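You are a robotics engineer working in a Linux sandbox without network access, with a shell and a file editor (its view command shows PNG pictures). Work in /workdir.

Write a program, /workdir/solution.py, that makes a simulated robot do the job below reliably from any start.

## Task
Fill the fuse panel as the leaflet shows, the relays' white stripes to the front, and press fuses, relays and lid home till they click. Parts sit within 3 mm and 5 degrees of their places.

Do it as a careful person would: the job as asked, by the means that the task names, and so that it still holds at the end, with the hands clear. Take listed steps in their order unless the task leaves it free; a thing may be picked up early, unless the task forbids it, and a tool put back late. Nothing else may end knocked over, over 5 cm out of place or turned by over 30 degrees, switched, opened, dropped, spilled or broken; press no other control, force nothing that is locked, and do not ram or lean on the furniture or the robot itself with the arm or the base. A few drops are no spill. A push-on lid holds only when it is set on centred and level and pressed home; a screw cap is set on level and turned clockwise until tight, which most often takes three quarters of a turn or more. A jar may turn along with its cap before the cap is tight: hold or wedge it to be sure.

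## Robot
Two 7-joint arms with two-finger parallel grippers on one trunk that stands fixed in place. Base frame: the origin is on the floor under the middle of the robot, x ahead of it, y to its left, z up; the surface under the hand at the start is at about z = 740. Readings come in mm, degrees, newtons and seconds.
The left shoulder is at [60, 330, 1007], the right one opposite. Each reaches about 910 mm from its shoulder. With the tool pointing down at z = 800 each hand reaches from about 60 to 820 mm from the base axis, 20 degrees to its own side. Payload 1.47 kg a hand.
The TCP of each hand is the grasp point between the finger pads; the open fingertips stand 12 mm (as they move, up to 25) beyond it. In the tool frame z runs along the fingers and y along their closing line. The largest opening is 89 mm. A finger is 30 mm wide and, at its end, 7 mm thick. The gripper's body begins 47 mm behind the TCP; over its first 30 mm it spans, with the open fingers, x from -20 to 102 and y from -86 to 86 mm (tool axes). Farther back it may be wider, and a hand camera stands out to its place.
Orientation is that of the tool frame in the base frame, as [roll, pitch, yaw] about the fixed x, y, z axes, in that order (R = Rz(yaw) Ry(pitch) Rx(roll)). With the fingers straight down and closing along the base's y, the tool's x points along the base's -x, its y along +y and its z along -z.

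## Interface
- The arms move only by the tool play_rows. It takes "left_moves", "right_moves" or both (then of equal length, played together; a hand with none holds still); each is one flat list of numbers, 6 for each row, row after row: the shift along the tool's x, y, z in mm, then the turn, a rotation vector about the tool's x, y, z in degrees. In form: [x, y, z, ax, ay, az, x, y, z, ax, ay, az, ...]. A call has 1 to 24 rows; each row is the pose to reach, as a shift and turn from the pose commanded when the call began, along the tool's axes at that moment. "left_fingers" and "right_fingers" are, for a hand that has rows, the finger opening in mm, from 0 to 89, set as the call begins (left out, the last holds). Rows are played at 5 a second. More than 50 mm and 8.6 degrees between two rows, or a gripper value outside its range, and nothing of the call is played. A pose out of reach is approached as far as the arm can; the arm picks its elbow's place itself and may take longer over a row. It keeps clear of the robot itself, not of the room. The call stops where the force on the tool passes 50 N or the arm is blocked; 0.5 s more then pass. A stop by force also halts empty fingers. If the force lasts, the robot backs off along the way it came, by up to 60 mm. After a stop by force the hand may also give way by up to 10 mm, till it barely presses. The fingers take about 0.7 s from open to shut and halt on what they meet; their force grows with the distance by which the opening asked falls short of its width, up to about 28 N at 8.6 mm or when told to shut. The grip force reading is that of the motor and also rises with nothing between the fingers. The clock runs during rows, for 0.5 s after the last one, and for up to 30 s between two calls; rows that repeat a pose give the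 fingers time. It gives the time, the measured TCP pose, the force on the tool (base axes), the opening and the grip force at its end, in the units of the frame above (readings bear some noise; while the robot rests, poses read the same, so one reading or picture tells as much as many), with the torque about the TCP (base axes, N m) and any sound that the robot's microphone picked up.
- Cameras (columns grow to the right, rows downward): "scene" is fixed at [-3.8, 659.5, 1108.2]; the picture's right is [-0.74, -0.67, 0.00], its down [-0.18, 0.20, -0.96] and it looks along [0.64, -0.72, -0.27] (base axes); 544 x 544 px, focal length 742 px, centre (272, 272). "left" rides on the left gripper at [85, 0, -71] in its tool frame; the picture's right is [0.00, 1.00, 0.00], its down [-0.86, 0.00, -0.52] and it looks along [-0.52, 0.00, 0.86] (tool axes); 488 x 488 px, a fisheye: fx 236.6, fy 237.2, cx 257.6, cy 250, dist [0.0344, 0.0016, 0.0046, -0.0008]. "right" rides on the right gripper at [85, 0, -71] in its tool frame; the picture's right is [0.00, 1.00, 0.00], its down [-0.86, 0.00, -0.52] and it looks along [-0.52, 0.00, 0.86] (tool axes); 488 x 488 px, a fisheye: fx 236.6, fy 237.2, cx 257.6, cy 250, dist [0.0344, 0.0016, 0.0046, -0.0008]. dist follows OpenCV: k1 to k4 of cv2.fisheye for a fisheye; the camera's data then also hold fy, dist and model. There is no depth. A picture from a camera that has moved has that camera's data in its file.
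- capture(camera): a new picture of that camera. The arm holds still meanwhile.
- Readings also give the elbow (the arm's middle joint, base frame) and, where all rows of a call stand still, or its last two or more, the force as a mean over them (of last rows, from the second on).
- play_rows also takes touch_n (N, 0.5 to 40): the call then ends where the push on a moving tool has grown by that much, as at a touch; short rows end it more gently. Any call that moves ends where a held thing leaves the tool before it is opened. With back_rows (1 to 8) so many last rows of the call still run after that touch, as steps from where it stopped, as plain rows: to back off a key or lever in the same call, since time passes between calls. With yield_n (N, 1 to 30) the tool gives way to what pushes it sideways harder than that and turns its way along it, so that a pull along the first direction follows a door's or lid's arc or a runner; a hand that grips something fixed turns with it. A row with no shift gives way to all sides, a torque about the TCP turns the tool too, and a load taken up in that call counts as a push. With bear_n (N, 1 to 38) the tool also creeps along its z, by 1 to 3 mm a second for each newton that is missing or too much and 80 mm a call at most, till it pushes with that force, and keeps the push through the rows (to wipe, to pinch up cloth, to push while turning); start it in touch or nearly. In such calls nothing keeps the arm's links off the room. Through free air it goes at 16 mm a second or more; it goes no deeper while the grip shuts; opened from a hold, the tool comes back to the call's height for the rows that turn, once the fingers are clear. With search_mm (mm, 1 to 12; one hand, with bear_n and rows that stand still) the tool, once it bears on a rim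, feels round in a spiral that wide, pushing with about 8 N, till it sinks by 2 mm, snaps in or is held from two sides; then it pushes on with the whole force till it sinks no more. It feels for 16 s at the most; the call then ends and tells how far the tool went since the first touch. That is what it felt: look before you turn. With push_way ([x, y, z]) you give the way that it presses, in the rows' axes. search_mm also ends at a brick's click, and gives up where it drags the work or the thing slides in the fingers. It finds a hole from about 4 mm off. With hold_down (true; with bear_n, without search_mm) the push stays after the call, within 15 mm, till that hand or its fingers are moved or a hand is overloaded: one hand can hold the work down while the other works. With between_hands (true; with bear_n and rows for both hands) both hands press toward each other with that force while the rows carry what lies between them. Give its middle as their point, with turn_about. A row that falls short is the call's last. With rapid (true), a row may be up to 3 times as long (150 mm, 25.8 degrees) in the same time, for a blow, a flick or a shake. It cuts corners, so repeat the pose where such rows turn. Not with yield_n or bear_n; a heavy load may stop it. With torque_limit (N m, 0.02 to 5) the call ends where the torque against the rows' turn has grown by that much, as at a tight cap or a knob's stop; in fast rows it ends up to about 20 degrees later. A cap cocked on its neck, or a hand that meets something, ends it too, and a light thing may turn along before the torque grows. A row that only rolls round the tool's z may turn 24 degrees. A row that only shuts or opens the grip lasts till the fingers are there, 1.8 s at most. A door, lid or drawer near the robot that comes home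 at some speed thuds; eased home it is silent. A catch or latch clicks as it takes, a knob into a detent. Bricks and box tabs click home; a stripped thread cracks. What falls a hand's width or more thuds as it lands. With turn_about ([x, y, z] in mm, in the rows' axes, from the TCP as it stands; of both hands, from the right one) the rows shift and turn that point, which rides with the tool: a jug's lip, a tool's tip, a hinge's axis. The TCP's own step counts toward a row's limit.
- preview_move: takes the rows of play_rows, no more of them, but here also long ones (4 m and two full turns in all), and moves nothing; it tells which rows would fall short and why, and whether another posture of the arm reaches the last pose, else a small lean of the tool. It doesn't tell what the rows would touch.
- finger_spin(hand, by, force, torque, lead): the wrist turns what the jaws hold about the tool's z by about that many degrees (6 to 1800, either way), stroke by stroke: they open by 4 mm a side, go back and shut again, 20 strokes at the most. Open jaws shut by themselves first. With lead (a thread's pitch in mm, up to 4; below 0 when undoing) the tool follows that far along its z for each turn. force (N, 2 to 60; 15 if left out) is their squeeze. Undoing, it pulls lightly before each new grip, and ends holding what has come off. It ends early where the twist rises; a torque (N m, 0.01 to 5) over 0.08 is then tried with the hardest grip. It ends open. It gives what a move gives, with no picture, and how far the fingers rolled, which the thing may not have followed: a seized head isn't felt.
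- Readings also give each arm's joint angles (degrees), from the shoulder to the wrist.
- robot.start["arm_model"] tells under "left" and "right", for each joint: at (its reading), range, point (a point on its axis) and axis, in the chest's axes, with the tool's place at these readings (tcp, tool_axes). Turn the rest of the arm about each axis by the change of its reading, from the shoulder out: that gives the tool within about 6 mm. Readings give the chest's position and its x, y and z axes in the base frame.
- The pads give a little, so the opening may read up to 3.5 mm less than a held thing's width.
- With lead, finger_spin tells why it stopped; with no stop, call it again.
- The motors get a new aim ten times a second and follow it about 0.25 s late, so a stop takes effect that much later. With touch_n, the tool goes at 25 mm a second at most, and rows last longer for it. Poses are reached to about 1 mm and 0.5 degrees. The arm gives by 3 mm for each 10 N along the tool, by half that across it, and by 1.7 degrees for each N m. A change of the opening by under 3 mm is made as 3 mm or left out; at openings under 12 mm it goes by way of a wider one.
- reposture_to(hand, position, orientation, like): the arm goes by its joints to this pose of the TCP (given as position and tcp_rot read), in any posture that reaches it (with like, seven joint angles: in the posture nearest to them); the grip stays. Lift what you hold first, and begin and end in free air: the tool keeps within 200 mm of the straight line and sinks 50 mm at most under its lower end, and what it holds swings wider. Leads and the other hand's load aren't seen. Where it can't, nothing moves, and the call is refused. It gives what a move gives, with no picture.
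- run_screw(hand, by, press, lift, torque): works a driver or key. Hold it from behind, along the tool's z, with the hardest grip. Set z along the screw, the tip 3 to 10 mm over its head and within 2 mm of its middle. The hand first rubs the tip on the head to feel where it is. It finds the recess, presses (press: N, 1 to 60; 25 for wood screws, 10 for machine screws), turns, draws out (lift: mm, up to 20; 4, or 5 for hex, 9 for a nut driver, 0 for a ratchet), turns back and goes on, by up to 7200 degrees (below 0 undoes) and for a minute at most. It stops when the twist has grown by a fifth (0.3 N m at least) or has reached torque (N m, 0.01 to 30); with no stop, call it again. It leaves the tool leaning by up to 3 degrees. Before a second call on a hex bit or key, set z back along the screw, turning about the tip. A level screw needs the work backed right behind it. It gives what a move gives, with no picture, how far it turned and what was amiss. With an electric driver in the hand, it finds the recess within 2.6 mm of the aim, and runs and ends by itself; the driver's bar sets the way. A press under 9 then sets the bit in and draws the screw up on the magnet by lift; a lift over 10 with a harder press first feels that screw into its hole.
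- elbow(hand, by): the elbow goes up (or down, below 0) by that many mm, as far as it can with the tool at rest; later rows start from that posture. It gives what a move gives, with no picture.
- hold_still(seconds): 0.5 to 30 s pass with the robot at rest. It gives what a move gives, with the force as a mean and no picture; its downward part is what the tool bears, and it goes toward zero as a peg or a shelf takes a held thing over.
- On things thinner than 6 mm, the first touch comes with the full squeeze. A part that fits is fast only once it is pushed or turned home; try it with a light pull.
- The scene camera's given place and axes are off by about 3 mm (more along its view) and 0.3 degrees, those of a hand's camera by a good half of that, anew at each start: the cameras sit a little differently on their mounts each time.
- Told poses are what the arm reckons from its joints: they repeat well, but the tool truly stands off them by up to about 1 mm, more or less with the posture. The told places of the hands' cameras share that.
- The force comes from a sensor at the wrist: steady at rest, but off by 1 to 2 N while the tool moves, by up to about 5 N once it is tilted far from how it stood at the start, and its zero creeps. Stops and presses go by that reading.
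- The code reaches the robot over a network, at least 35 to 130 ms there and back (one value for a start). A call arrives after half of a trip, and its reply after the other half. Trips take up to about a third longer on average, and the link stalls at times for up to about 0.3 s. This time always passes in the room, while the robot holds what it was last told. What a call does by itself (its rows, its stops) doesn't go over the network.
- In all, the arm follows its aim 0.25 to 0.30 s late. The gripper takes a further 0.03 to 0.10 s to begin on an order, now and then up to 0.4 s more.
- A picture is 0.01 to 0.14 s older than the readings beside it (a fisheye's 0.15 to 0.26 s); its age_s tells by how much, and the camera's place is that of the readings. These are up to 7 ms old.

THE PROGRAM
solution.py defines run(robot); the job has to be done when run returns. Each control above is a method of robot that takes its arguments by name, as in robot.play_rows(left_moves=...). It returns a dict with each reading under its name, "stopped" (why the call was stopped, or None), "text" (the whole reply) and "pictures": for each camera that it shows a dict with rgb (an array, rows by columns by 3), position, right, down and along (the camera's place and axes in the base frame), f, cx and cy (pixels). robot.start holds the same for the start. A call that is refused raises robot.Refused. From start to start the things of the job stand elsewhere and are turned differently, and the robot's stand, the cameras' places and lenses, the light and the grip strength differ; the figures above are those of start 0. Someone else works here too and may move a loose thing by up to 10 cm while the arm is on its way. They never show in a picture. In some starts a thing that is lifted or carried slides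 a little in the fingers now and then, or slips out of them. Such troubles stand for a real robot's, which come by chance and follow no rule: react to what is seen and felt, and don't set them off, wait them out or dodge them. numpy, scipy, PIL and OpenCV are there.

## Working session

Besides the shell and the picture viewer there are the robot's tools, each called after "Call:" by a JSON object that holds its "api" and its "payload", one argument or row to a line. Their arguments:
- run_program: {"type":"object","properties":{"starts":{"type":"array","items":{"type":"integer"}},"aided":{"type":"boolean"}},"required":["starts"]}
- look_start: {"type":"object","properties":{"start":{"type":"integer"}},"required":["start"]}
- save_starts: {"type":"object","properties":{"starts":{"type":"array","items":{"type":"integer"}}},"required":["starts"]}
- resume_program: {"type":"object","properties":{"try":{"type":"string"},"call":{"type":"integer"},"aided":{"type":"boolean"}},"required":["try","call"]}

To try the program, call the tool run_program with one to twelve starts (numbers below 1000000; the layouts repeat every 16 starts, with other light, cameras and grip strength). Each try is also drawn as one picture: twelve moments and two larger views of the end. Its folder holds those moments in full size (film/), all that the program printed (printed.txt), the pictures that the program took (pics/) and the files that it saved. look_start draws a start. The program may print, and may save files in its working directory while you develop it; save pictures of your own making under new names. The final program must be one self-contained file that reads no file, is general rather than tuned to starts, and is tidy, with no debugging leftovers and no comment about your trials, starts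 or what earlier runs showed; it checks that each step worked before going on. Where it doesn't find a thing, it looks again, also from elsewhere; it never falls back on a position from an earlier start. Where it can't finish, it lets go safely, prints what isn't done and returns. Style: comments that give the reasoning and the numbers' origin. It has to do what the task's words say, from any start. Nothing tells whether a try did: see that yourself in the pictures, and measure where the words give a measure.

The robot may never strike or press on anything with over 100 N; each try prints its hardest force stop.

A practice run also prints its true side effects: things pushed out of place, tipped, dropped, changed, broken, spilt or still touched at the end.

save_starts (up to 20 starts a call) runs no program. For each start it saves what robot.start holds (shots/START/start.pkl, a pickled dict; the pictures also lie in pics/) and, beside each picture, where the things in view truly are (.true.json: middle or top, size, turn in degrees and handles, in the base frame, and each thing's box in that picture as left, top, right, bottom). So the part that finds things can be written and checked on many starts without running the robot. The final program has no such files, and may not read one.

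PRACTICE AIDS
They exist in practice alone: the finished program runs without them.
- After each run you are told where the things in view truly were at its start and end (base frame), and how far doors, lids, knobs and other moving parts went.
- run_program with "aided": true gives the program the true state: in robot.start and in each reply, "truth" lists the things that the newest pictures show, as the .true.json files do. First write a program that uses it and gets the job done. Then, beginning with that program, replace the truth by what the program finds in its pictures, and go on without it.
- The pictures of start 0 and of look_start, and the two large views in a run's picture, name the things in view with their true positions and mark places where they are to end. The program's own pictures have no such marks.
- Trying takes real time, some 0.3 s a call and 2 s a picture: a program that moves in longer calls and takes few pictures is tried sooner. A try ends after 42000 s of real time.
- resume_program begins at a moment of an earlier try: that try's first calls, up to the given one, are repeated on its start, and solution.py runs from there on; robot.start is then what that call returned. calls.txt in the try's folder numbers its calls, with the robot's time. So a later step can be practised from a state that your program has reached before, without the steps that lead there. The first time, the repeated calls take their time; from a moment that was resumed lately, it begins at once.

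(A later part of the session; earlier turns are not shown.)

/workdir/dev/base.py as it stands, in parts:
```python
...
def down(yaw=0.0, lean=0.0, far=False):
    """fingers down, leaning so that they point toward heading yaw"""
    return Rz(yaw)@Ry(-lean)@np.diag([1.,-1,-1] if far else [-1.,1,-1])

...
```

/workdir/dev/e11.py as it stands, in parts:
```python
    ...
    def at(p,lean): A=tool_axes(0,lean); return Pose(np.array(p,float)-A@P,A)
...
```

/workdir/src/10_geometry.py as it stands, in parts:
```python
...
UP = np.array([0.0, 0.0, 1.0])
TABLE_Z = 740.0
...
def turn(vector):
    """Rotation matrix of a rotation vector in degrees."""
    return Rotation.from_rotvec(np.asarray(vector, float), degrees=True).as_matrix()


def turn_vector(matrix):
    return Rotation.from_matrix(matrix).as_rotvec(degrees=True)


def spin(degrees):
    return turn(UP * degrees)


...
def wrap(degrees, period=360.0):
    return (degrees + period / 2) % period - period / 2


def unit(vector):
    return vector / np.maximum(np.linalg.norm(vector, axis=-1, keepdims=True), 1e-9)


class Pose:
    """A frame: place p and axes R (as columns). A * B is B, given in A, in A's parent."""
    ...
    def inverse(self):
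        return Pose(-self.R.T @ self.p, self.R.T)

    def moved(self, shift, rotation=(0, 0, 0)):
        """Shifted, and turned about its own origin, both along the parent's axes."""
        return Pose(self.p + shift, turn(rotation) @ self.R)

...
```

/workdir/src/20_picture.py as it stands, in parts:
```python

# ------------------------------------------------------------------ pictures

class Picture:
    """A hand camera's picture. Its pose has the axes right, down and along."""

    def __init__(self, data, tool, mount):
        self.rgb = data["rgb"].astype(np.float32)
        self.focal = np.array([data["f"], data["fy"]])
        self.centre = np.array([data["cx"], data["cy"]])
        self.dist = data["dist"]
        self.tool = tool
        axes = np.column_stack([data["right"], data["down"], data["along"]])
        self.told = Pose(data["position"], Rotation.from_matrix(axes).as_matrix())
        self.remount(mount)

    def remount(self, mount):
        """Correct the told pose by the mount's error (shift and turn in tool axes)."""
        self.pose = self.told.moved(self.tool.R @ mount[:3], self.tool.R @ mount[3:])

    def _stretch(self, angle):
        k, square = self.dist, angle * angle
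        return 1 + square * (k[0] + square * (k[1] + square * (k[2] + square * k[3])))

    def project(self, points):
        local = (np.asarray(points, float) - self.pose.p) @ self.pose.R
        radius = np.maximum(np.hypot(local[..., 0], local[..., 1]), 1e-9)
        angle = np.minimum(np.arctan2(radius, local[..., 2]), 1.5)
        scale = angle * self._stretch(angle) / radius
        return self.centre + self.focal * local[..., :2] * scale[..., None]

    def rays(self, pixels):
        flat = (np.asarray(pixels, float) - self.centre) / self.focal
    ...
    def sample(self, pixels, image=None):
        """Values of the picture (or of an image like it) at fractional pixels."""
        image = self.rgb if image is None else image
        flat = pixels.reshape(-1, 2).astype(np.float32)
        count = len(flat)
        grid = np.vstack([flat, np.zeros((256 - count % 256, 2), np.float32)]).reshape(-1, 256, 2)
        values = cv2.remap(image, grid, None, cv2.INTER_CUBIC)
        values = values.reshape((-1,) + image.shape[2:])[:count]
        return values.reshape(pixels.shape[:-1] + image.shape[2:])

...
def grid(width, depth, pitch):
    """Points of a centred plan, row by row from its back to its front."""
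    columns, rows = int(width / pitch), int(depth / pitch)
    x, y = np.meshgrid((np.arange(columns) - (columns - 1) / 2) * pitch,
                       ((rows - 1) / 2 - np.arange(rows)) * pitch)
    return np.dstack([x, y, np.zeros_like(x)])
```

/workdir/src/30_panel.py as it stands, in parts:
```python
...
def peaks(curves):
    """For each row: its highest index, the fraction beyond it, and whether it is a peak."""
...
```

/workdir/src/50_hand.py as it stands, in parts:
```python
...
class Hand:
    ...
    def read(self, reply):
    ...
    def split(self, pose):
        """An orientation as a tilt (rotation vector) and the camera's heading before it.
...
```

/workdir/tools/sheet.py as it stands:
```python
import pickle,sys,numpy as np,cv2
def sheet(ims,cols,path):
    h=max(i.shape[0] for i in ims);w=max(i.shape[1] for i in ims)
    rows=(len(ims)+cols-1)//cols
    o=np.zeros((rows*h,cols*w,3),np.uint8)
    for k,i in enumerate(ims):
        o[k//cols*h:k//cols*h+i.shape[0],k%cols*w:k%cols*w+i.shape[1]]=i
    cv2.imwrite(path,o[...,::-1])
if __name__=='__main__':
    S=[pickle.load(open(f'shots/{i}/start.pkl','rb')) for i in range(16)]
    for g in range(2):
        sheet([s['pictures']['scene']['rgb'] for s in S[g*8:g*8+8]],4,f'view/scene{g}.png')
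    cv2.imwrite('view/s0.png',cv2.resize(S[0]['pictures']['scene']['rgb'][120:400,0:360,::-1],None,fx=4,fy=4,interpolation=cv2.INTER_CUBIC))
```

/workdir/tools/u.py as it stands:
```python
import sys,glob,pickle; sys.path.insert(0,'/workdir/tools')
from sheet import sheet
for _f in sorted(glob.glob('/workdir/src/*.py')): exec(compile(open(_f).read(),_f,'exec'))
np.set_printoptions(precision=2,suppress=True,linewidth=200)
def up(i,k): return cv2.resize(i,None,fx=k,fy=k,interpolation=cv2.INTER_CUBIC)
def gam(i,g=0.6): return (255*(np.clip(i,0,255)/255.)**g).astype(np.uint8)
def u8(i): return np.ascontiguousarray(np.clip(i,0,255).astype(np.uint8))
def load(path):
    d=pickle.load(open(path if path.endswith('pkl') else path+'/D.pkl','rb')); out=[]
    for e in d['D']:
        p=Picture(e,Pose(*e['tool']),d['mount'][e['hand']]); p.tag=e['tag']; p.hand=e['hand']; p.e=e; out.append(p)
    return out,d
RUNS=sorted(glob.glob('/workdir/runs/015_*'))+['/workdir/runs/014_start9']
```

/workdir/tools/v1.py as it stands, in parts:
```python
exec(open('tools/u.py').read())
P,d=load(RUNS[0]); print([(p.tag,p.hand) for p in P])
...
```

View /workdir/view/a.png

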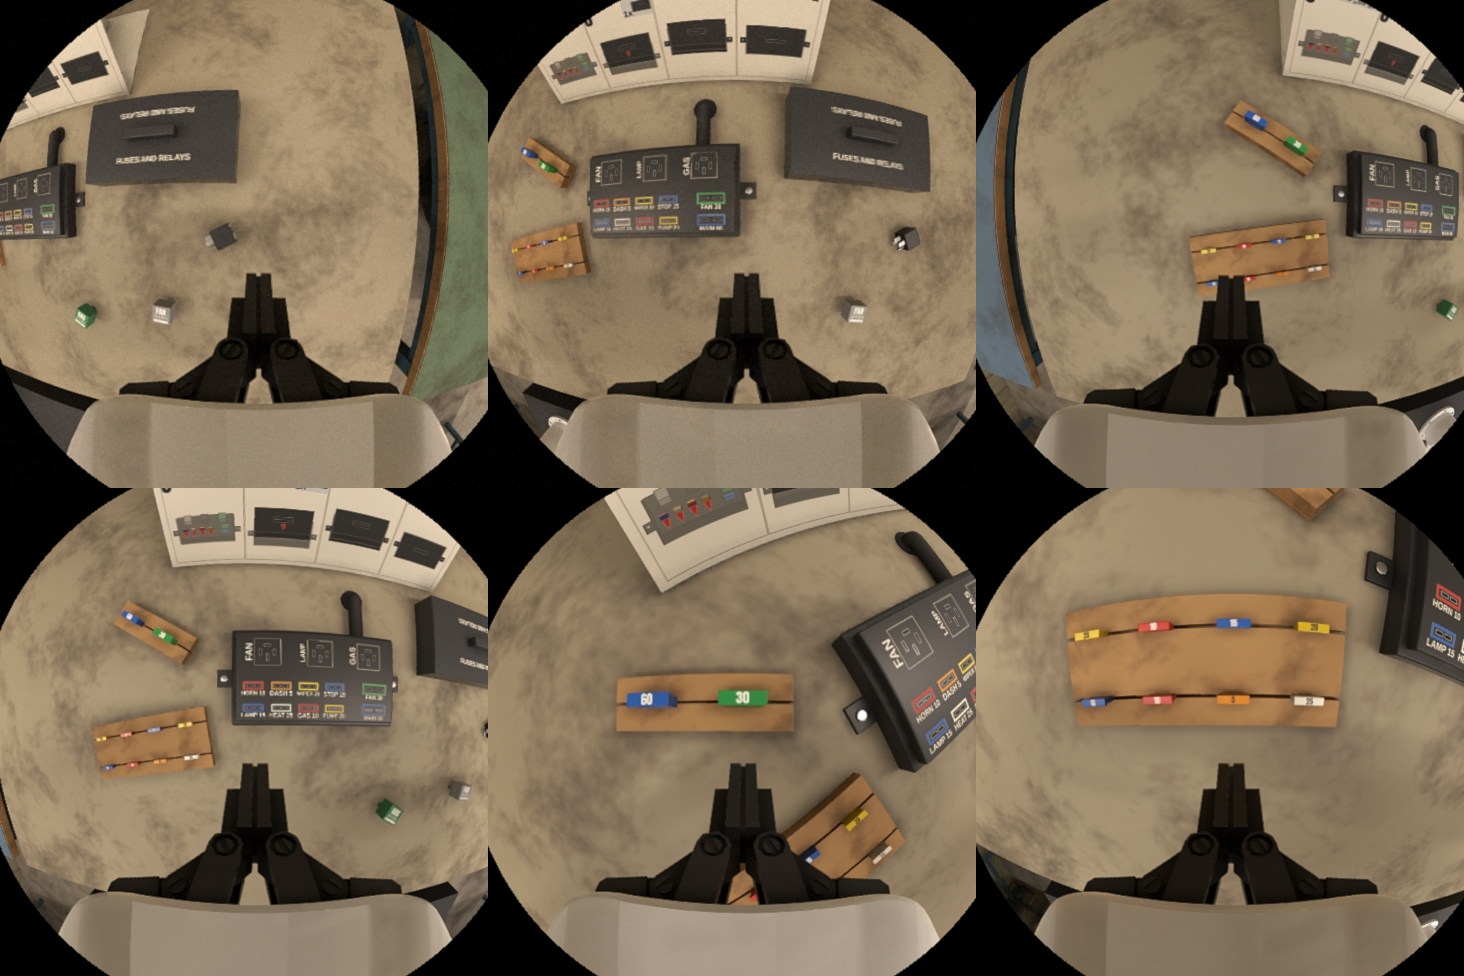

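```bash
cd /workdir; cat > tools/v2.py <<'E'
exec(open('tools/u.py').read())
ims=[]
for r in ('017','019','020','021','022','023','024','025','026','027'):
    try: P,d=load(glob.glob(f'runs/{r}_*')[0])
    except Exception as e: print(r,e); continue
    print(r,[(p.tag,round(p.e['width'])) for p in P])
    for p in P:
        if r in('017','024','025','027','022') : 
            i=gam(up(p.rgb[215:345,192:322],2.5),.7); i=np.ascontiguousarray(i); cv2.putText(i,r+p.tag,(3,14),0,.5,(255,255,0),1); ims.append(i)
print(len(ims))
sheet(ims[:25],5,'view/a.png')
for r in ('007','010','012'):
    d=pickle.load(open(glob.glob(f'runs/{r}_*')[0]+'/P.pkl','rb')); print(r,[(e[0],round(e[4])) for e in d])
E
python3 tools/v2.py; cat runs/024_start0/calls.txt | cut -c1-150 | tail -20
```

```text
017 [('pre90', 50), ('pre40', 50), ('pre0', 50), ('grip', 28), ('held', 28), ('over', 28), ('end', 28)]
019 [('aim', 28), ('end', 40), ('black', 40)]
020 [('laid', 46), ('at', 46), ('turned', 29)]
021 [('start', 40), ('pre', 46), ('at', 46), ('grip', 30), ('up', 30), ('over', 30), ('down', 30), ('open', 46)]
022 [('at', 46), ('grip', 28), ('turned', 28), ('low', 28), ('set', 28), ('open', 46), ('up', 46)]
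023 [('pre', 85), ('at', 85), ('grip', 70), ('up', 70), ('over', 70), ('low', 70), ('end', 70)]
024 [('pre', 42), ('at', 42), ('up', 29), ('bare', 29)]
025 [('pre', 42), ('at', 42), ('up', 29), ('bare', 29), ('low', 29), ('end', 29), ('lying', 0)]
026 [('lying', 0)]
027 [('touch', 40), ('grip', 29), ('up', 29), ('start', 29), ('', 29), ('', 29), ('', 29), ('', 29), ('', 29), ('', 29), ('', 29), ('', 29), ('done', 29)]
38
007 [('panel', 89), ('panel', 89), ('panel', 89), ('panel', 89), ('above', 26), ('above2', 26), ('at', 26), ('gripped', 19), ('lifted', 19), ('over', 19), ('over2', 19), ('in', 19), ('in', 19), ('in', 19)]
010 [('at', 26), ('lifted', 19), ('over2', 19), ('end', 19), ('end', 19)]
012 [('a', 0), ('b', 0), ('b', 19), ('c1', 0), ('c3', 0), ('c6', 0), ('c10', 0), ('c15', 0), ('home', 0), ('home', 19)]
85 95.6 s play_rows
86 96.3 s play_rows
87 97.1 s play_rows
88 97.2 s capture
89 98.9 s play_rows
90 99.0 s capture
91 100.2 s play_rows
92 103.9 s play_rows
93 107.3 s play_rows
94 109.2 s play_rows
95 109.3 s capture
96 110.2 s play_rows
97 110.3 s capture
98 112.3 s play_rows
99 113.7 s play_rows
100 114.8 s play_rows
101 114.9 s capture
102 116.9 s play_rows
103 116.9 s capture
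104 118.1 s play_rows
```

View /workdir/view/a.png

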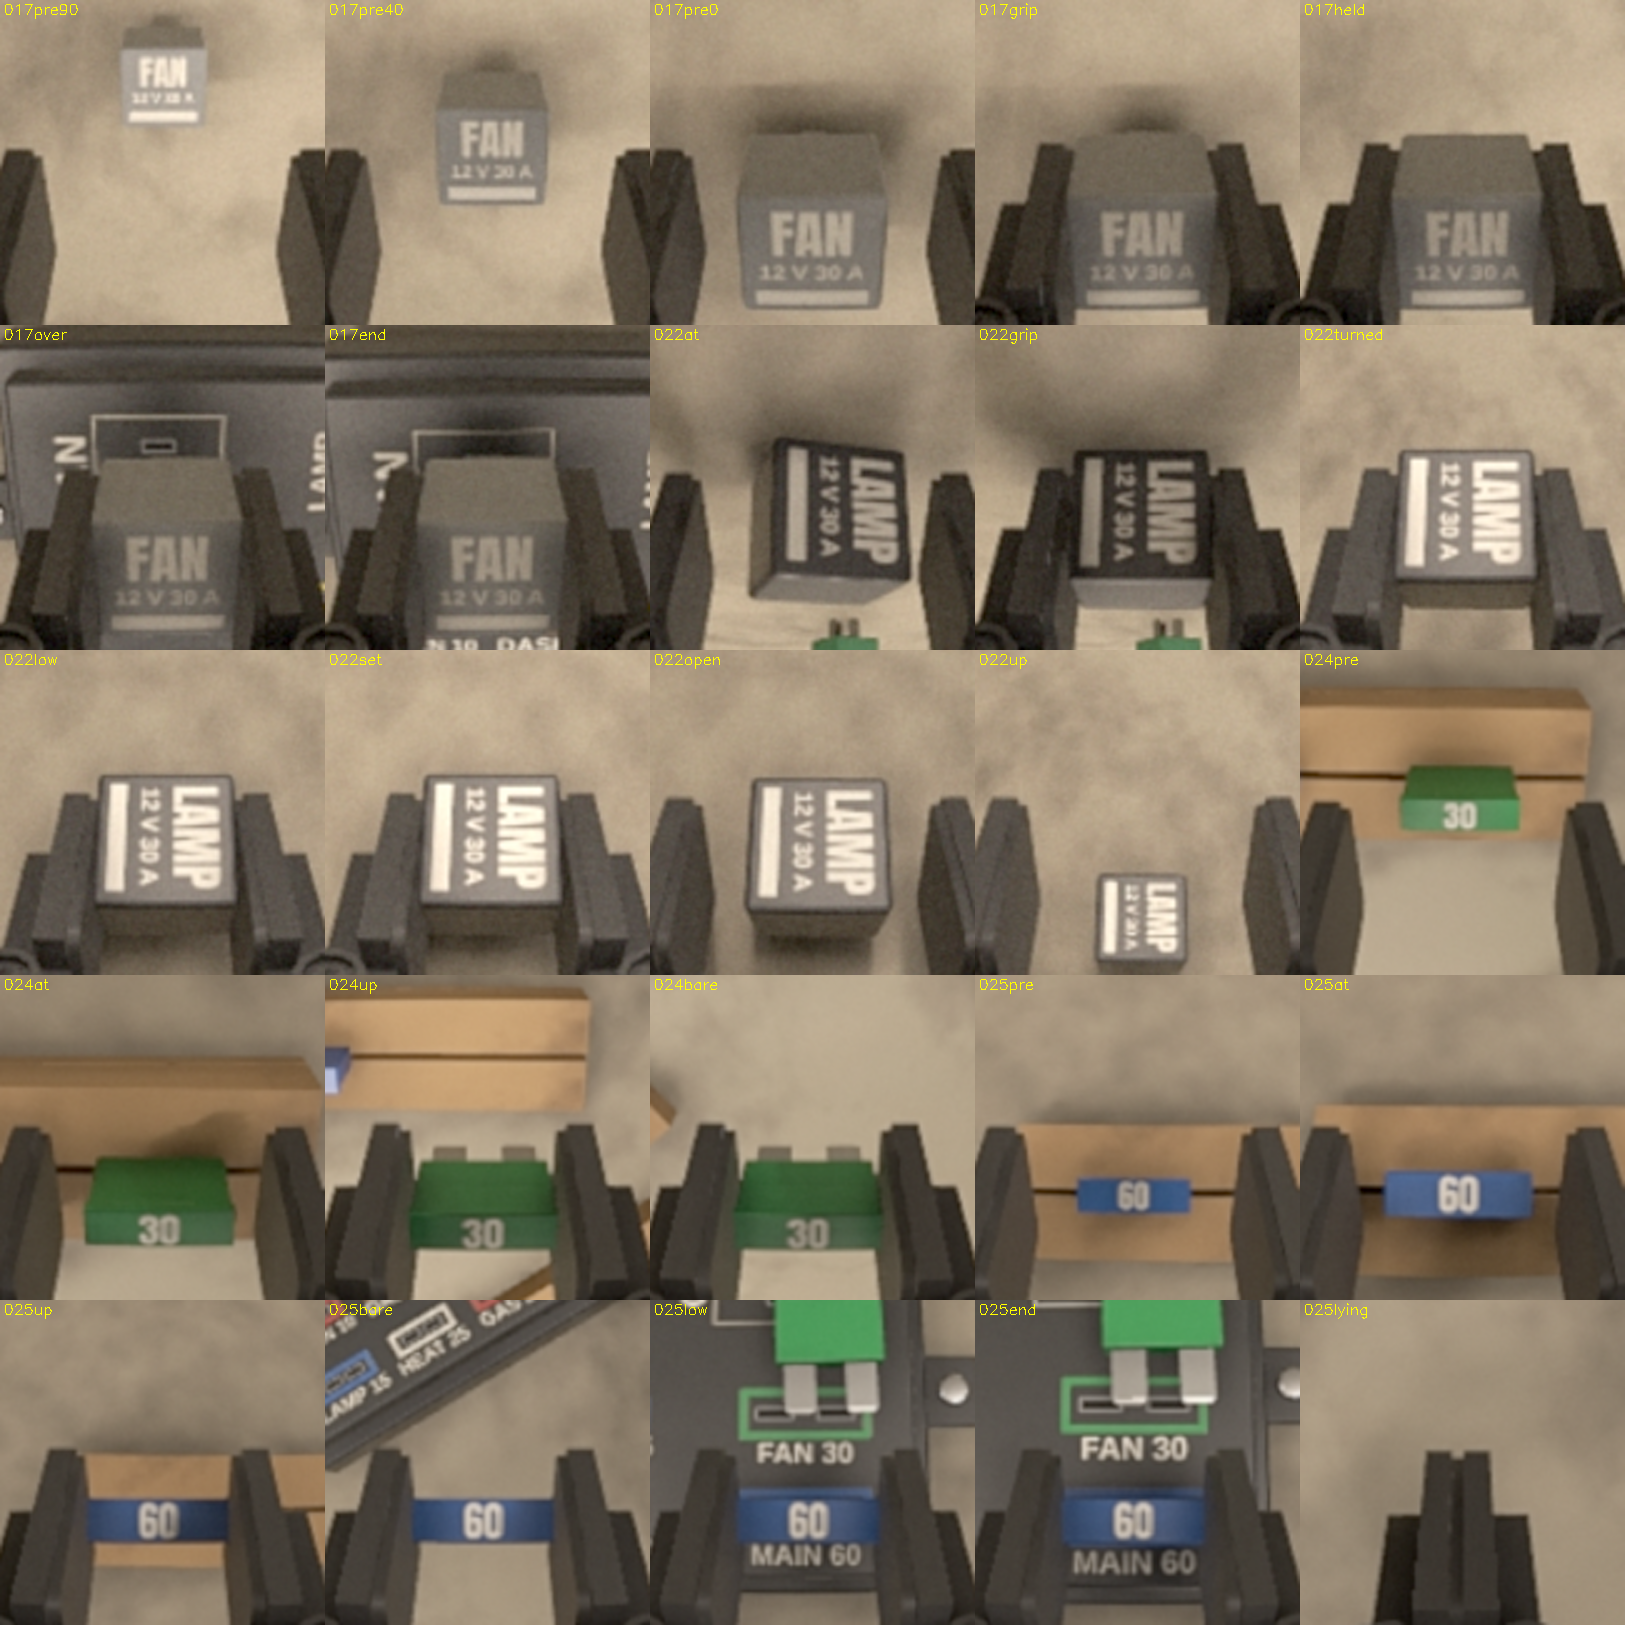

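```bash
cd /workdir; cat > src/40_colour.py <<'E'


# ------------------------------------------------------------------ colours
# Colours are taken as log(R/G), log(B/G) and log(G), less those of the table in the same
# picture. That takes out the light, the camera's cast and its exposure.

NEUTRAL = np.array([-.07, .14])            # where white, grey and black plastic lie
# Hue about the neutral point and its tolerance (degrees); least saturation. The table has
# a saturation of 0.16 and the holders' wood 0.36, both at the hue of orange.
HUES = {"red": (0, 30, .25), "blue": (128, 38, .22), "green": (-147, 38, .22),
        "yellow": (-90, 13, .45), "orange": (-63, 13, .57)}


def ramp(value, zero, one):
    return np.clip((value - zero) / (one - zero), 0, 1)


def log_colours(rgb):
    red, green, blue = np.moveaxis(np.log(np.maximum(rgb, 0) + 6), -1, 0)
    return np.stack([red - green, blue - green, green], -1)


def table_colour(pictures, known=None):
    """The median colour of what lies in the table's place, or of what is like a known one."""
    points = Pose([580, 0, TABLE_Z], spin(-90)).at(grid(1200, 440, 8))
    seen = []
    for picture in pictures:
        pixels = picture.project(points)
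        seen.append(log_colours(picture.sample(pixels))[picture.sample(pixels, picture.clear) > .5])
    seen = np.concatenate(seen)
    if known is not None:
        seen = seen[(abs(seen - known) < [.06, .08, .6]).all(1)]
    return np.median(seen, 0) if len(seen) > 50 else known


def likeness(picture, colour):
    """For each pixel, from 0 to 1, how like a part of this colour it is; NaN on the gripper."""
    tint = picture.colours[..., :2] - NEUTRAL
    light = picture.colours[..., 2]
    saturation = np.linalg.norm(tint, axis=-1)
    if colour in HUES:
        hue, tolerance, least = HUES[colour]
        off = abs(wrap(np.degrees(np.arctan2(tint[..., 1], tint[..., 0])) - hue))
        like = (ramp(saturation, least - .08, least + .08)
                * ramp(off, 1.25 * tolerance, .75 * tolerance))
    else:
        plain = ramp(tint[..., 1] - tint[..., 0], -.17, -.08) * ramp(saturation, .3, .2)
        if colour == "white":
            like = plain * ramp(light, -.4, -.1)
        else:
            like = np.maximum(plain, ramp(light, -.55, -.85) * ramp(saturation, .4, .3))
    return np.where(picture.clear > .5, like, np.nan).astype(np.float32)
E
python3 - <<'E'
import re
s=open('/workdir/src/20_picture.py').read()
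s=s.replace('''# ------------------------------------------------------------------ pictures

class Picture:
    """A hand camera's picture. Its pose has the axes right, down and along."""

    def __init__(self, data, tool, mount):''','''# ------------------------------------------------------------------ pictures

def finger_length(opening):
    """How far the fingertips stand beyond the TCP: they swing on links 55 mm long."""
    return np.sqrt(55 ** 2 - (opening / 2 - 8.9) ** 2) - 30


class Picture:
    """A hand camera's picture. Its pose has the axes right, down and along."""

    def __init__(self, data, tool, opening, mount):''')
s=s.replace('''        self.remount(mount)

    def remount''','''        self.remount(mount)
        self.clear = self._clear_of_gripper(opening)

    def _clear_of_gripper(self, opening):
        """1 inside the lens's circle, but 0 on the fingers and from their knuckles down."""
        clear = np.zeros(self.rgb.shape[:2], np.float32)
        cv2.circle(clear, tuple(int(c) for c in self.centre), int(1.02 * self.focal[0]), 1, -1)
        tip = finger_length(opening)
        for side in (-1, 1):
            for thick, short in ((9, -1), (17, 16), (45, 40)):
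                corners = [(x, side * (opening / 2 + y), z) for x in (-16, 16)
                           for y in (-.6, thick) for z in (tip - short, -40)]
                outline = self.project(self.tool.at(corners)).round().astype(np.int32)
                cv2.fillConvexPoly(clear, cv2.convexHull(outline), 0)
        clear[int(self.centre[1] + .52 * self.focal[1]):] = 0
        return clear

    def remount''')
open('/workdir/src/20_picture.py','w').write(s)
s=open('/workdir/tools/u.py').read()
s=s.replace("p=Picture(e,Pose(*e['tool']),d['mount'][e['hand']])","p=Picture(e,Pose(*e['tool']),e['width'],e.get('mount',d['mount'][e['hand']]))")
s=s.replace("    return out,d","""    for h in ('left','right'):
        ps=[p for p in out if p.hand==h]
        if not ps: continue
        known=d.get('table',{}).get(h)
        if known is None: known=table_colour([p for p in ps if p.tag=='survey'] or ps)
        for p in ps: p.colours=log_colours(cv2.GaussianBlur(p.rgb,(0,0),.6))-table_colour([p],known)
    return out,d""")
open('/workdir/tools/u.py','w').write(s)
E
cat > tools/v3.py <<'E'
exec(open('tools/u.py').read())
COL=dict(red=(255,0,0),blue=(0,80,255),green=(0,255,0),yellow=(255,255,0),orange=(255,128,0),grey=(110,110,110),white=(145,145,145))
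def paint(p):
    o=np.zeros_like(p.rgb)
    for c,v in COL.items(): o+=np.nan_to_num(likeness(p,c))[...,None]*v
    o[p.clear<.5]=p.rgb[p.clear<.5]*[1,.5,1]+[30,0,30]
    return u8(o)
if __name__=='__main__':
    ims=[]
    for r,tags in ((0,('orange blade fuse','black relay')),(2,('orange blade fuse','grey relay')),(6,('orange blade fuse','grey relay'))):
        P,d=load(RUNS[r])
        for t in tags:
            p=[p for p in P if p.tag==t][0]; ims+=[u8(p.rgb[20:420,40:460]),paint(p)[20:420,40:460]]
    sheet(ims,4,'view/a.png')
E
python3 tools/v3.py
```

```text
(no output)
```

View /workdir/view/a.png

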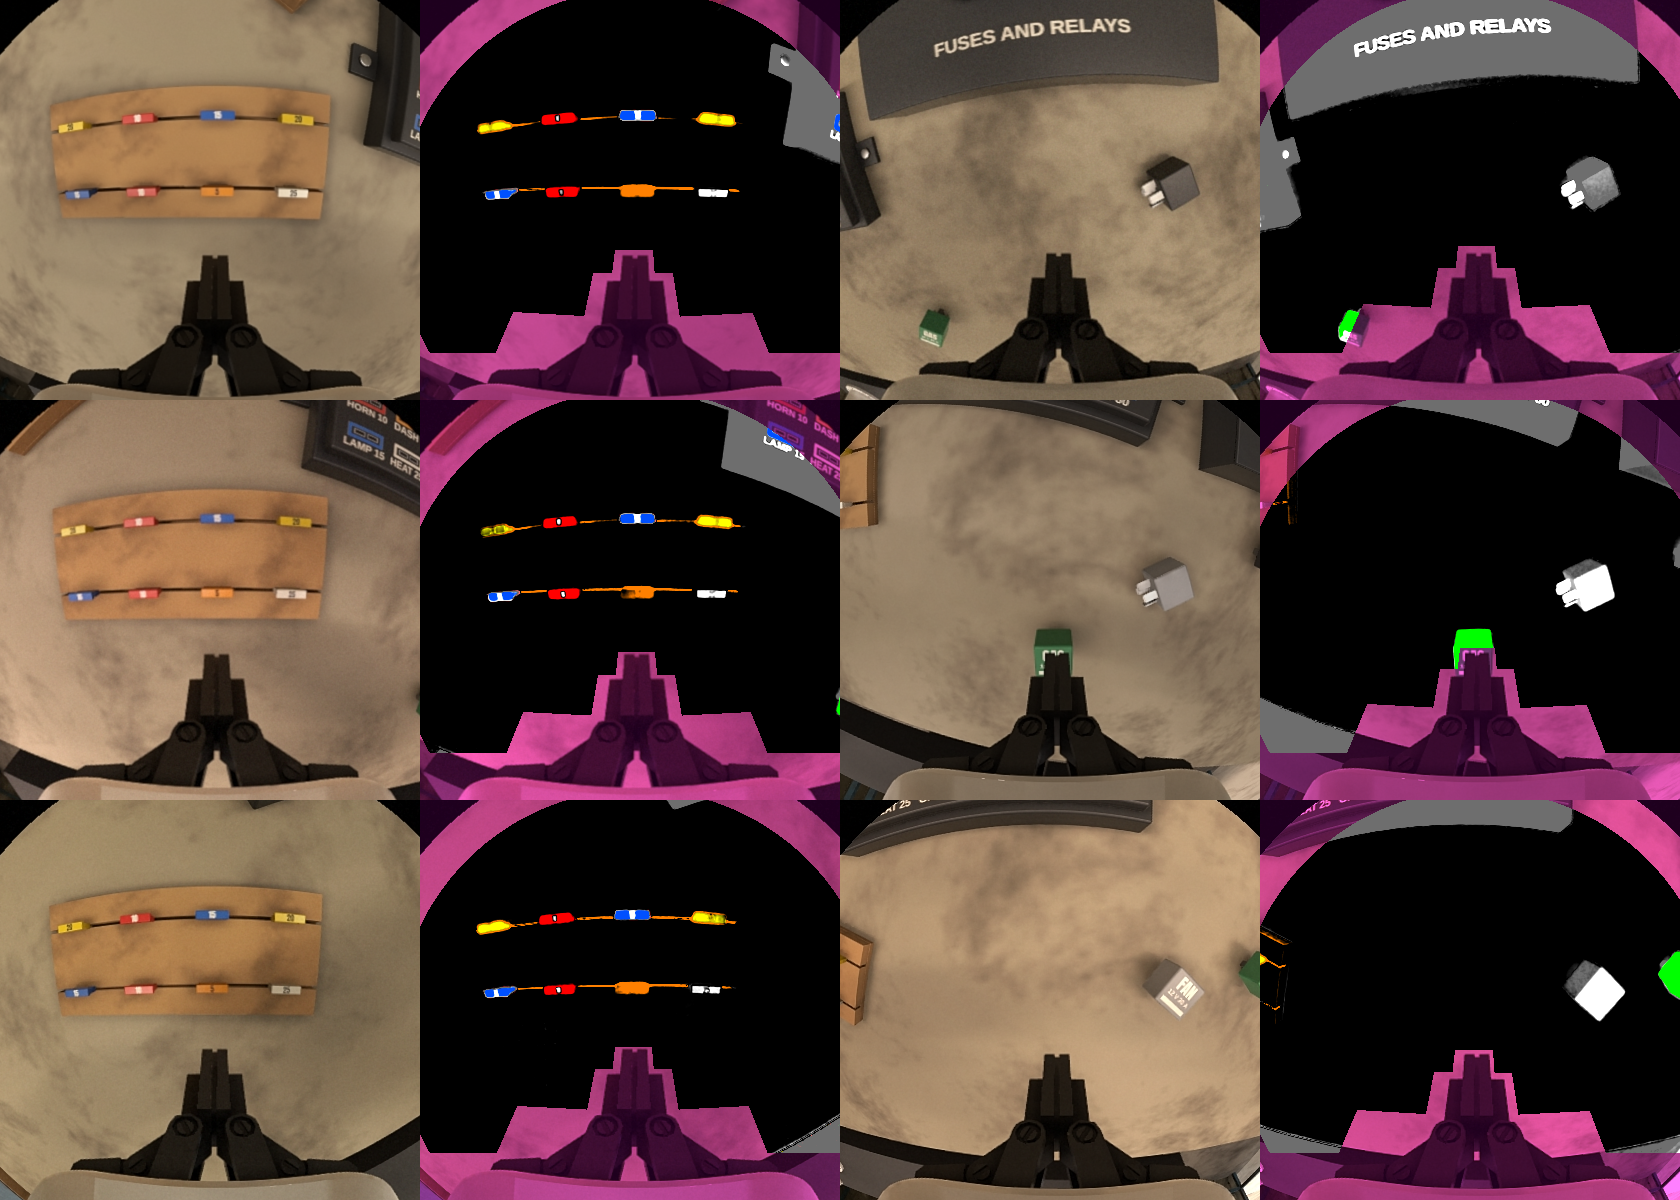

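```bash
cd /workdir; cat > src/42_shape.py <<'E'


# ------------------------------------------------------------------ shapes

class Shape:
    """A part's body as a tapering block, with its origin in the middle of its underside.

    foot and top are (width, depth); pins is the length of what sticks out below.
    marks are further straight edges, each as its two ends.
    """

    def __init__(self, foot, top, height, pins, marks=()):
        self.width, self.depth = top
        self.height, self.pins = height, pins
        self.middle = UP * height / 2
        corners = np.array([[x * width / 2, y * depth / 2, z]
                            for (width, depth), z in ((foot, 0), (top, height))
                            for x, y in ((-1, -1), (1, -1), (1, 1), (-1, 1))])
        sides = [np.cross(corners[(i + 1) % 4] - corners[i], corners[i + 4] - corners[i])
                 for i in range(4)]
        self.normals = unit(np.array(sides + [-UP, UP]))
        self.offsets = (self.normals * corners[[0, 1, 2, 3, 0, 4]]).sum(1)
        ends, faces = [], []
        for i in range(4):
            after, before = (i + 1) % 4, (i - 1) % 4
            ends += [corners[[i, after]], corners[[i + 4, after + 4]], corners[[i, i + 4]]]
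            faces += [(i, 4), (i, 5), (i, before)]
        self.faces = np.array(faces)             # the two that meet in each of the 12 edges
        self.ends = np.array(ends + list(marks), float)

    def outline_score(self, places, axes, picture, like, reach):
        """For many poses: likeness just inside the outline less that just outside it."""
        eye = np.einsum("nij,ni->nj", axes, picture.pose.p - places)
        middles, spans = self.ends[:12].mean(1), self.ends[:12, 1] - self.ends[:12, 0]
        facing = (eye @ self.normals.T > self.offsets)[:, self.faces]
        across = np.cross(spans, unit(eye[:, None] - middles))
        length = np.linalg.norm(across, axis=-1) * (facing[..., 0] ^ facing[..., 1])
        outward = unit(across) * np.sign((across * self.normals[self.faces].sum(1)).sum(-1))[..., None]
        on_edge = middles[:, None] + np.linspace(-.39, .39, 4)[:, None] * spans[:, None]
        points = on_edge[:, :, None] + outward[:, :, None, None] * np.array([[-reach], [reach]])
        points = points.reshape(len(places), -1, 3) @ axes.swapaxes(1, 2) + places[:, None]
        values = picture.sample(picture.project(points), like).reshape(-1, 12, 4, 2)
        step = values[..., 0] - values[..., 1]
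        weight = length[..., None] * np.isfinite(step)
        # What the gripper hides counts a quarter, as no evidence.
        total = .75 * weight.sum((1, 2)) + length.sum(1)
        return (weight * np.nan_to_num(step)).sum((1, 2)) / total

    def shows(self, points, eye):
        """Whether the lines from these points to the eye miss the body."""
        rate = unit(eye - points) @ self.normals.T
        meet = (self.offsets - .15 - points @ self.normals.T) / np.where(rate == 0, 1e-9, rate)
        enters = np.where(rate < 0, meet, 0).max(-1)
        return enters > np.where(rate >= 0, meet, np.inf).min(-1)


def blade_tips(middle, width, length):
    return [[(side * middle + end * width / 2, 0, -length) for end in (-1, 1)] for side in (-1, 1)]


STRIPE = [(-11.3, -12, 26.2), (11.3, -12, 26.2), (11.3, -8, 26.2), (-11.3, -8, 26.2)]
SHAPES = {
    "relay": Shape((27.4, 27.4), (27.4, 27.4), 26.2, 11.5,
                   [(STRIPE[i - 1], STRIPE[i]) for i in range(4)]),
    "maxi": Shape((28.2, 6.2), (29.2, 8.9), 21.5, 12.6, blade_tips(8, 8.2, 12.6)),
    "blade": Shape((18.1, 3.5), (19.1, 5.1), 12.3, 6.5, blade_tips(4.65, 5.2, 6.5)),
    "lid": Shape((217, 119), (217, 119), 45, 0)}


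def search(shape, pictures, colour, guess, spread, axes=np.eye(3), count=400):
    """The pose near a guess whose outline fits the colour best, and its score (up to 1).

    spread is the guess's uncertainty: shifts along these axes (mm) and turns of the body
    about them (degrees). Each round draws poses round the best tenth of the last.
    """
    likes = [likeness(picture, colour) for picture in pictures]
    spread, middle = np.array(spread, float), guess.at(shape.middle)
    random = np.random.default_rng(0)
    best = random.normal(size=(count, 6)) * spread
    drawn = best
    for reach in np.geomspace(min(.4 * shape.depth, 10), .9, 8):
        turns = turn(drawn[:, 3:] @ axes.T) @ guess.R
        places = middle + drawn[:, :3] @ axes.T - turns @ shape.middle
        scores = np.mean([shape.outline_score(places, turns, picture, like, reach)
                          for picture, like in zip(pictures, likes)], 0)
        order = np.argsort(.01 * ((drawn / (spread + 1e-6)) ** 2).sum(1) - scores)
        best = drawn[order[:count // 12]]
        drawn = best[random.integers(len(best) // 2, size=count // 2)]
        drawn += random.normal(size=drawn.shape) * np.minimum(.6 * best.std(0) + .03 * spread, spread)
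        drawn[0] = best[0]
    return Pose(places[order[0]], turns[order[0]]), scores[order[0]]


def refine(shape, pictures, pose, prior, spread, axes=np.eye(3)):
    """Fit the shape's edges to the pictures' own, to a fraction of a pixel.

    The fit is drawn towards a prior pose that is good to spread (as in search).
    """
    spread = np.maximum(spread, 1e-3)
    spans = shape.ends[:, 1] - shape.ends[:, 0]
    # Each edge counts as two halves, so that its direction tells too.
    middles = np.concatenate([shape.ends.mean(1) + end * spans for end in (-.21, .21)])
    spans = np.concatenate([spans, spans]) * .18
    offsets = np.arange(-3.2, 3.21, .2)
    slope = np.linspace(-1, 1, 9)

    def posed(x):
        turned = turn(axes @ (x[3:] * spread[3:])) @ prior.R
        return Pose(prior.at(shape.middle) + axes @ (x[:3] * spread[:3]) - turned @ shape.middle, turned)

    x = np.append((pose.at(shape.middle) - prior.at(shape.middle)) @ axes,
                  turn_vector(pose.R @ prior.R.T) @ axes) / spread
    for _ in range(2):
        seen = []
        for picture in pictures:
            pixels = picture.project(pose.at(middles[:, None] + np.linspace(-1, 1, 5)[:, None] * spans[:, None]))
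            along = pixels[:, -1] - pixels[:, 0]
            normals = unit(along)[:, ::-1] * [-1, 1]
            profiles = picture.sample(pixels[:, None] + offsets[:, None, None] * normals[:, None, None]).mean(2)
            windows = np.lib.stride_tricks.sliding_window_view(profiles, len(slope), 1)
            contrast = np.linalg.norm(windows @ slope, axis=-1)
            best, fraction, peaked = peaks(contrast)
            found = pixels[:, 2] + (offsets[4 + best] + .2 * fraction)[:, None] * normals
            strength = contrast.max(1) / (profiles.mean((1, 2)) + 20)
            good = (peaked & shape.shows(middles, pose.inverse().at(picture.pose.p))
                    & (picture.sample(pixels[:, 2], picture.clear) > .5))
            # A long and strong edge is good to 0.3 pixels.
            weight = good * ramp(strength, .15, .8) * ramp(np.linalg.norm(along, axis=1), 0, 8) / .3
            seen.append((picture, found, normals * weight[:, None]))

        def misfit(x):
            points = posed(x).at(middles)
            edges = np.concatenate([((picture.project(points) - found) * normals).sum(1)
                                    for picture, found, normals in seen])
            return np.append(x, np.sign(edges) * 1.5 * np.sqrt(np.log1p((edges / 1.5) ** 2)))

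        x = least_squares(misfit, x, max_nfev=15).x
        pose = posed(x)
    return pose
E
sed -i 's/values = cv2.remap(image, grid, None, cv2.INTER_CUBIC)/values = cv2.remap(image, grid, None, how)/; s/        image = self.rgb if image is None else image/        image, how = (self.rgb, cv2.INTER_CUBIC) if image is None else (image, cv2.INTER_LINEAR)/' src/20_picture.py
cat >> tools/u.py <<'E'
def overlay(p,shape,poses,k=5,r=32,cols=((255,255,0),(0,255,255),(255,0,255))):
    c=p.project(poses[0].at(shape.middle)); c=np.clip(c.round().astype(int),r,488-r)
    im=np.ascontiguousarray(gam(up(p.rgb[c[1]-r:c[1]+r,c[0]-r:c[0]+r],k),.75))
    for pose,col in zip(poses,cols):
        eye=pose.inverse().at(p.pose.p)
        for a,b in shape.ends:
            if not shape.shows((a+b)/2,eye): continue
            X=a+np.linspace(0,1,7)[:,None]*(b-a); u=(p.project(pose.at(X))-(c-r)+.5)*k-.5
            for q in u: cv2.circle(im,tuple(int(v*16) for v in q),12,col,-1,cv2.LINE_AA,4)
    return im
def label(im,t):
    im=np.ascontiguousarray(im); cv2.putText(im,t,(3,12),0,.42,(0,0,0),3); cv2.putText(im,t,(3,12),0,.42,(255,255,255),1); return im
E
cat > tools/v4.py <<'E'
exec(open('tools/u.py').read())
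import time
rng=np.random.default_rng(1); ims=[]; E=[]
for r in RUNS:
    P,d=load(r)
    for t in d['T']:
        n=t['name']
        if 'holder' in n or 'leaflet' in n or 'lid' in n: continue
        kind=n.split()[1]; colour=n.split()[0]; sh=SHAPES[kind]
        ps=[p for p in P if p.tag==(n if kind=='relay' else 'orange blade fuse' if kind=='blade' else 'green maxi fuse')]
        if not ps or t['tilt']>5: continue
        z={'relay':751.5,'blade':754,'maxi':760}[kind]
        T=Pose([*t['centre'][:2],z],spin(t['yaw']))
        G=T.moved([*rng.normal(size=2)*3,0],[0,0,0 if kind=='relay' else rng.uniform(-90,90)])
        t0=time.time()
        a,s=search(sh,ps,colour,G,[4,4,.5,0,0,25 if kind=='relay' else 50],count=800)
        if kind=='relay': a=a.moved(0,[0,0,90*round(wrap(T.yaw-a.yaw)/90)])
        b=refine(sh,ps,a,a,np.array([1,1,1,0,0,3.]))
        e=[*(a.p-T.p),wrap(a.yaw-T.yaw,180),*(b.p-T.p),wrap(b.yaw-T.yaw,180),s]; E.append((kind,colour,e))
        if abs(np.array(e[4:7])).max()>1.8 or abs(e[7])>3 or s<.5:
            print(r[-7:],n,len(ps),np.round(e,2),'%.2fs'%(time.time()-t0)); ims.append(label(overlay(ps[0],sh,[a,b]),r[-7:]+n))
for k in ('relay','maxi','blade'):
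    for c in sorted({e[1] for e in E if e[0]==k}):
        v=np.array([e[2] for e in E if e[:2]==(k,c)]); print(k,c,len(v),'med',np.median(v,0),'mad',np.median(abs(v-np.median(v,0)),0)*1.48)
if ims: sheet(ims[:20],5,'view/a.png')
E
python3 tools/v4.py
```

```text
_start0 blue blade fuse 1 [-0.47 -0.98  0.13  5.49 -0.61 -1.   -0.17  4.41  0.53] 0.05s
_start0 white blade fuse 1 [-0.29 -1.59 -0.03 -1.87 -0.3  -1.75 -0.2  -1.59  0.47] 0.06s
_start1 black relay 3 [ 0.58  0.18 -0.29 -1.28  0.72  0.09 -0.04 -0.5   0.46] 0.12s
start10 green maxi fuse 1 [ 1.35 -0.74  0.04  0.14  2.12  0.03  0.2   1.83  1.  ] 0.05s
start10 blue maxi fuse 1 [ 0.09  2.48 -0.21 -0.1   0.57  1.98 -0.69 -0.71  0.36] 0.05s
start10 red blade fuse 1 [ 1.61 -0.33 -0.11  1.31  2.   -0.25 -0.45  0.15  0.88] 0.05s
start10 yellow blade fuse 1 [ 2.07 -1.01 -0.33  0.18  1.91 -0.76 -0.59  0.68  0.91] 0.05s
start10 blue blade fuse 1 [ 1.56  0.14 -0.36  4.93  1.28  0.15 -0.46  4.26  0.53] 0.05s
start10 blue blade fuse 1 [ 2.31  0.02  0.    0.4   2.73 -0.   -0.19  0.19  0.94] 0.05s
start10 white blade fuse 1 [ 2.36 -1.05 -0.43 -1.85  2.28 -0.8  -0.38 -1.94  0.47] 0.05s
start10 yellow blade fuse 1 [ 1.44  0.6   0.02 -0.39  2.12  0.25 -0.42 -0.24  0.48] 0.05s
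start12 grey relay 3 [-0.26 -0.18  0.08  0.87  0.17  0.04 -0.56 -0.05  0.45] 0.13s
start13 grey relay 3 [-0.6  -1.01  0.21 -0.28 -1.03 -1.02 -0.62  1.49  0.34] 0.14s
start14 blue maxi fuse 1 [ 0.02  2.25 -0.45 -1.12  0.17  2.28 -0.87 -2.34  0.86] 0.05s
start14 blue blade fuse 1 [ 0.37  1.66 -0.34  1.44  0.33  1.55 -0.73  3.84  0.52] 0.06s
start14 white blade fuse 1 [ 1.26  0.27 -0.07 -4.14  0.95  0.47 -0.12 -1.6   0.47] 0.05s
start14 red blade fuse 1 [-0.6   0.91 -0.01  0.25 -0.1   0.53 -0.77  3.3   0.87] 0.05s
_start2 grey relay 2 [-0.23 -2.38  0.11 -0.38  0.14 -2.3  -0.68 -1.7   0.77] 0.09s
_start2 green relay 2 [-3.14  2.02 -0.    0.07 -3.14  2.02 -0.    0.07  0.  ] 0.08s
_start2 green maxi fuse 1 [ 1.2  -1.01 -0.03  0.    1.86 -0.57  0.09  0.66  1.  ] 0.05s
_start2 blue blade fuse 1 [ 1.55 -0.75 -0.1  -0.76  2.01 -1.13 -0.23  0.19  0.99] 0.05s
_start2 white blade fuse 1 [ 1.1   0.1  -0.02 -8.71  1.11 -0.42 -0.22 -2.88  0.4 ] 0.05s
_start2 red blade fuse 1 [ 1.4   0.08 -0.11 -0.68  1.52 -0.28 -0.86  3.04  0.9 ] 0.06s
_start4 green maxi fuse 1 [ 1.98 -0.47 -0.3  -1.05  2.02 -0.56 -0.68 -1.76  1.  ] 0.06s
_start4 red blade fuse 1 [ 1.53  0.64  0.17  2.25  2.07  0.65 -0.36  0.11  0.9 ] 0.05s
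_start4 blue blade fuse 1 [ 2.26  0.66 -0.34  3.59  1.79  0.51 -0.54  3.04  0.48] 0.05s
_start4 blue blade fuse 1 [ 2.17  0.13 -0.01 -0.1   1.91  0.34 -0.16 -1.98  0.99] 0.05s
_start4 white blade fuse 1 [ 2.7   0.24 -0.   -0.53  1.9  -0.01  0.08 -0.88  0.44] 0.05s
_start7 blue blade fuse 1 [ 0.36 -0.49 -0.04  3.65 -0.25  0.08  0.02  3.62  0.42] 0.05s
_start7 white blade fuse 1 [-2.99 -1.78  0.1  -2.1  -1.78 -1.71 -0.43 -1.08  0.39] 0.05s
_start9 white blade fuse 1 [ 0.81 -0.02 -0.13  1.15 -0.04  0.27 -0.4  -0.97  0.38] 0.05s
relay black 6 med [ 0.68  0.12 -0.31 -0.51  0.56  0.07  0.77 -0.61  0.64] mad [0.64 0.72 0.26 0.61 0.52 0.73 0.22 0.62 0.09]
relay green 6 med [ 0.17 -0.15  0.18 -0.53  0.18 -0.05  0.07 -0.04  0.83] mad [0.59 0.85 0.49 0.3  0.56 1.02 0.13 0.62 0.09]
relay grey 10 med [-0.3  -0.31  0.09 -0.23 -0.03 -0.03 -0.52 -0.37  0.65] mad [0.96 0.42 0.16 0.71 0.91 0.18 0.21 1.11 0.14]
maxi blue 7 med [ 0.09  0.16 -0.24 -0.1   0.56  0.04 -0.77 -1.54  0.81] mad [0.75 2.1  0.11 0.99 0.93 2.03 0.12 0.85 0.08]
maxi green 7 med [ 0.65 -0.74 -0.03 -0.38  1.29 -0.56 -0.08 -0.11  1.  ] mad [1.05 0.41 0.04 0.34 1.08 1.36 0.42 1.07 0.  ]
blade blue 14 med [ 0.41  0.14 -0.05  1.08  0.62  0.16 -0.21  1.86  0.83] mad [1.08 0.73 0.21 2.07 0.92 0.45 0.35 2.48 0.23]
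blade orange 7 med [ 0.8   0.06  0.12 -0.69  0.88  0.07  0.05 -0.15  0.78] mad [0.76 0.34 0.13 1.3  0.81 0.5  0.14 0.64 0.04]
blade red 14 med [ 0.25  0.53 -0.09  0.78  0.37  0.46 -0.5   0.36  0.91] mad [1.45 0.7  0.14 2.06 1.19 0.46 0.19 2.5  0.05]
blade white 7 med [ 1.1  -0.02 -0.03 -1.87  0.95 -0.42 -0.22 -1.59  0.44] mad [1.86 0.43 0.05 1.98 1.46 1.02 0.22 0.74 0.05]
blade yellow 14 med [ 0.76  0.22 -0.14 -0.27  0.67  0.27 -0.44 -0.26  0.78] mad [0.84 0.86 0.2  1.25 0.86 0.58 0.24 0.71 0.15]
```

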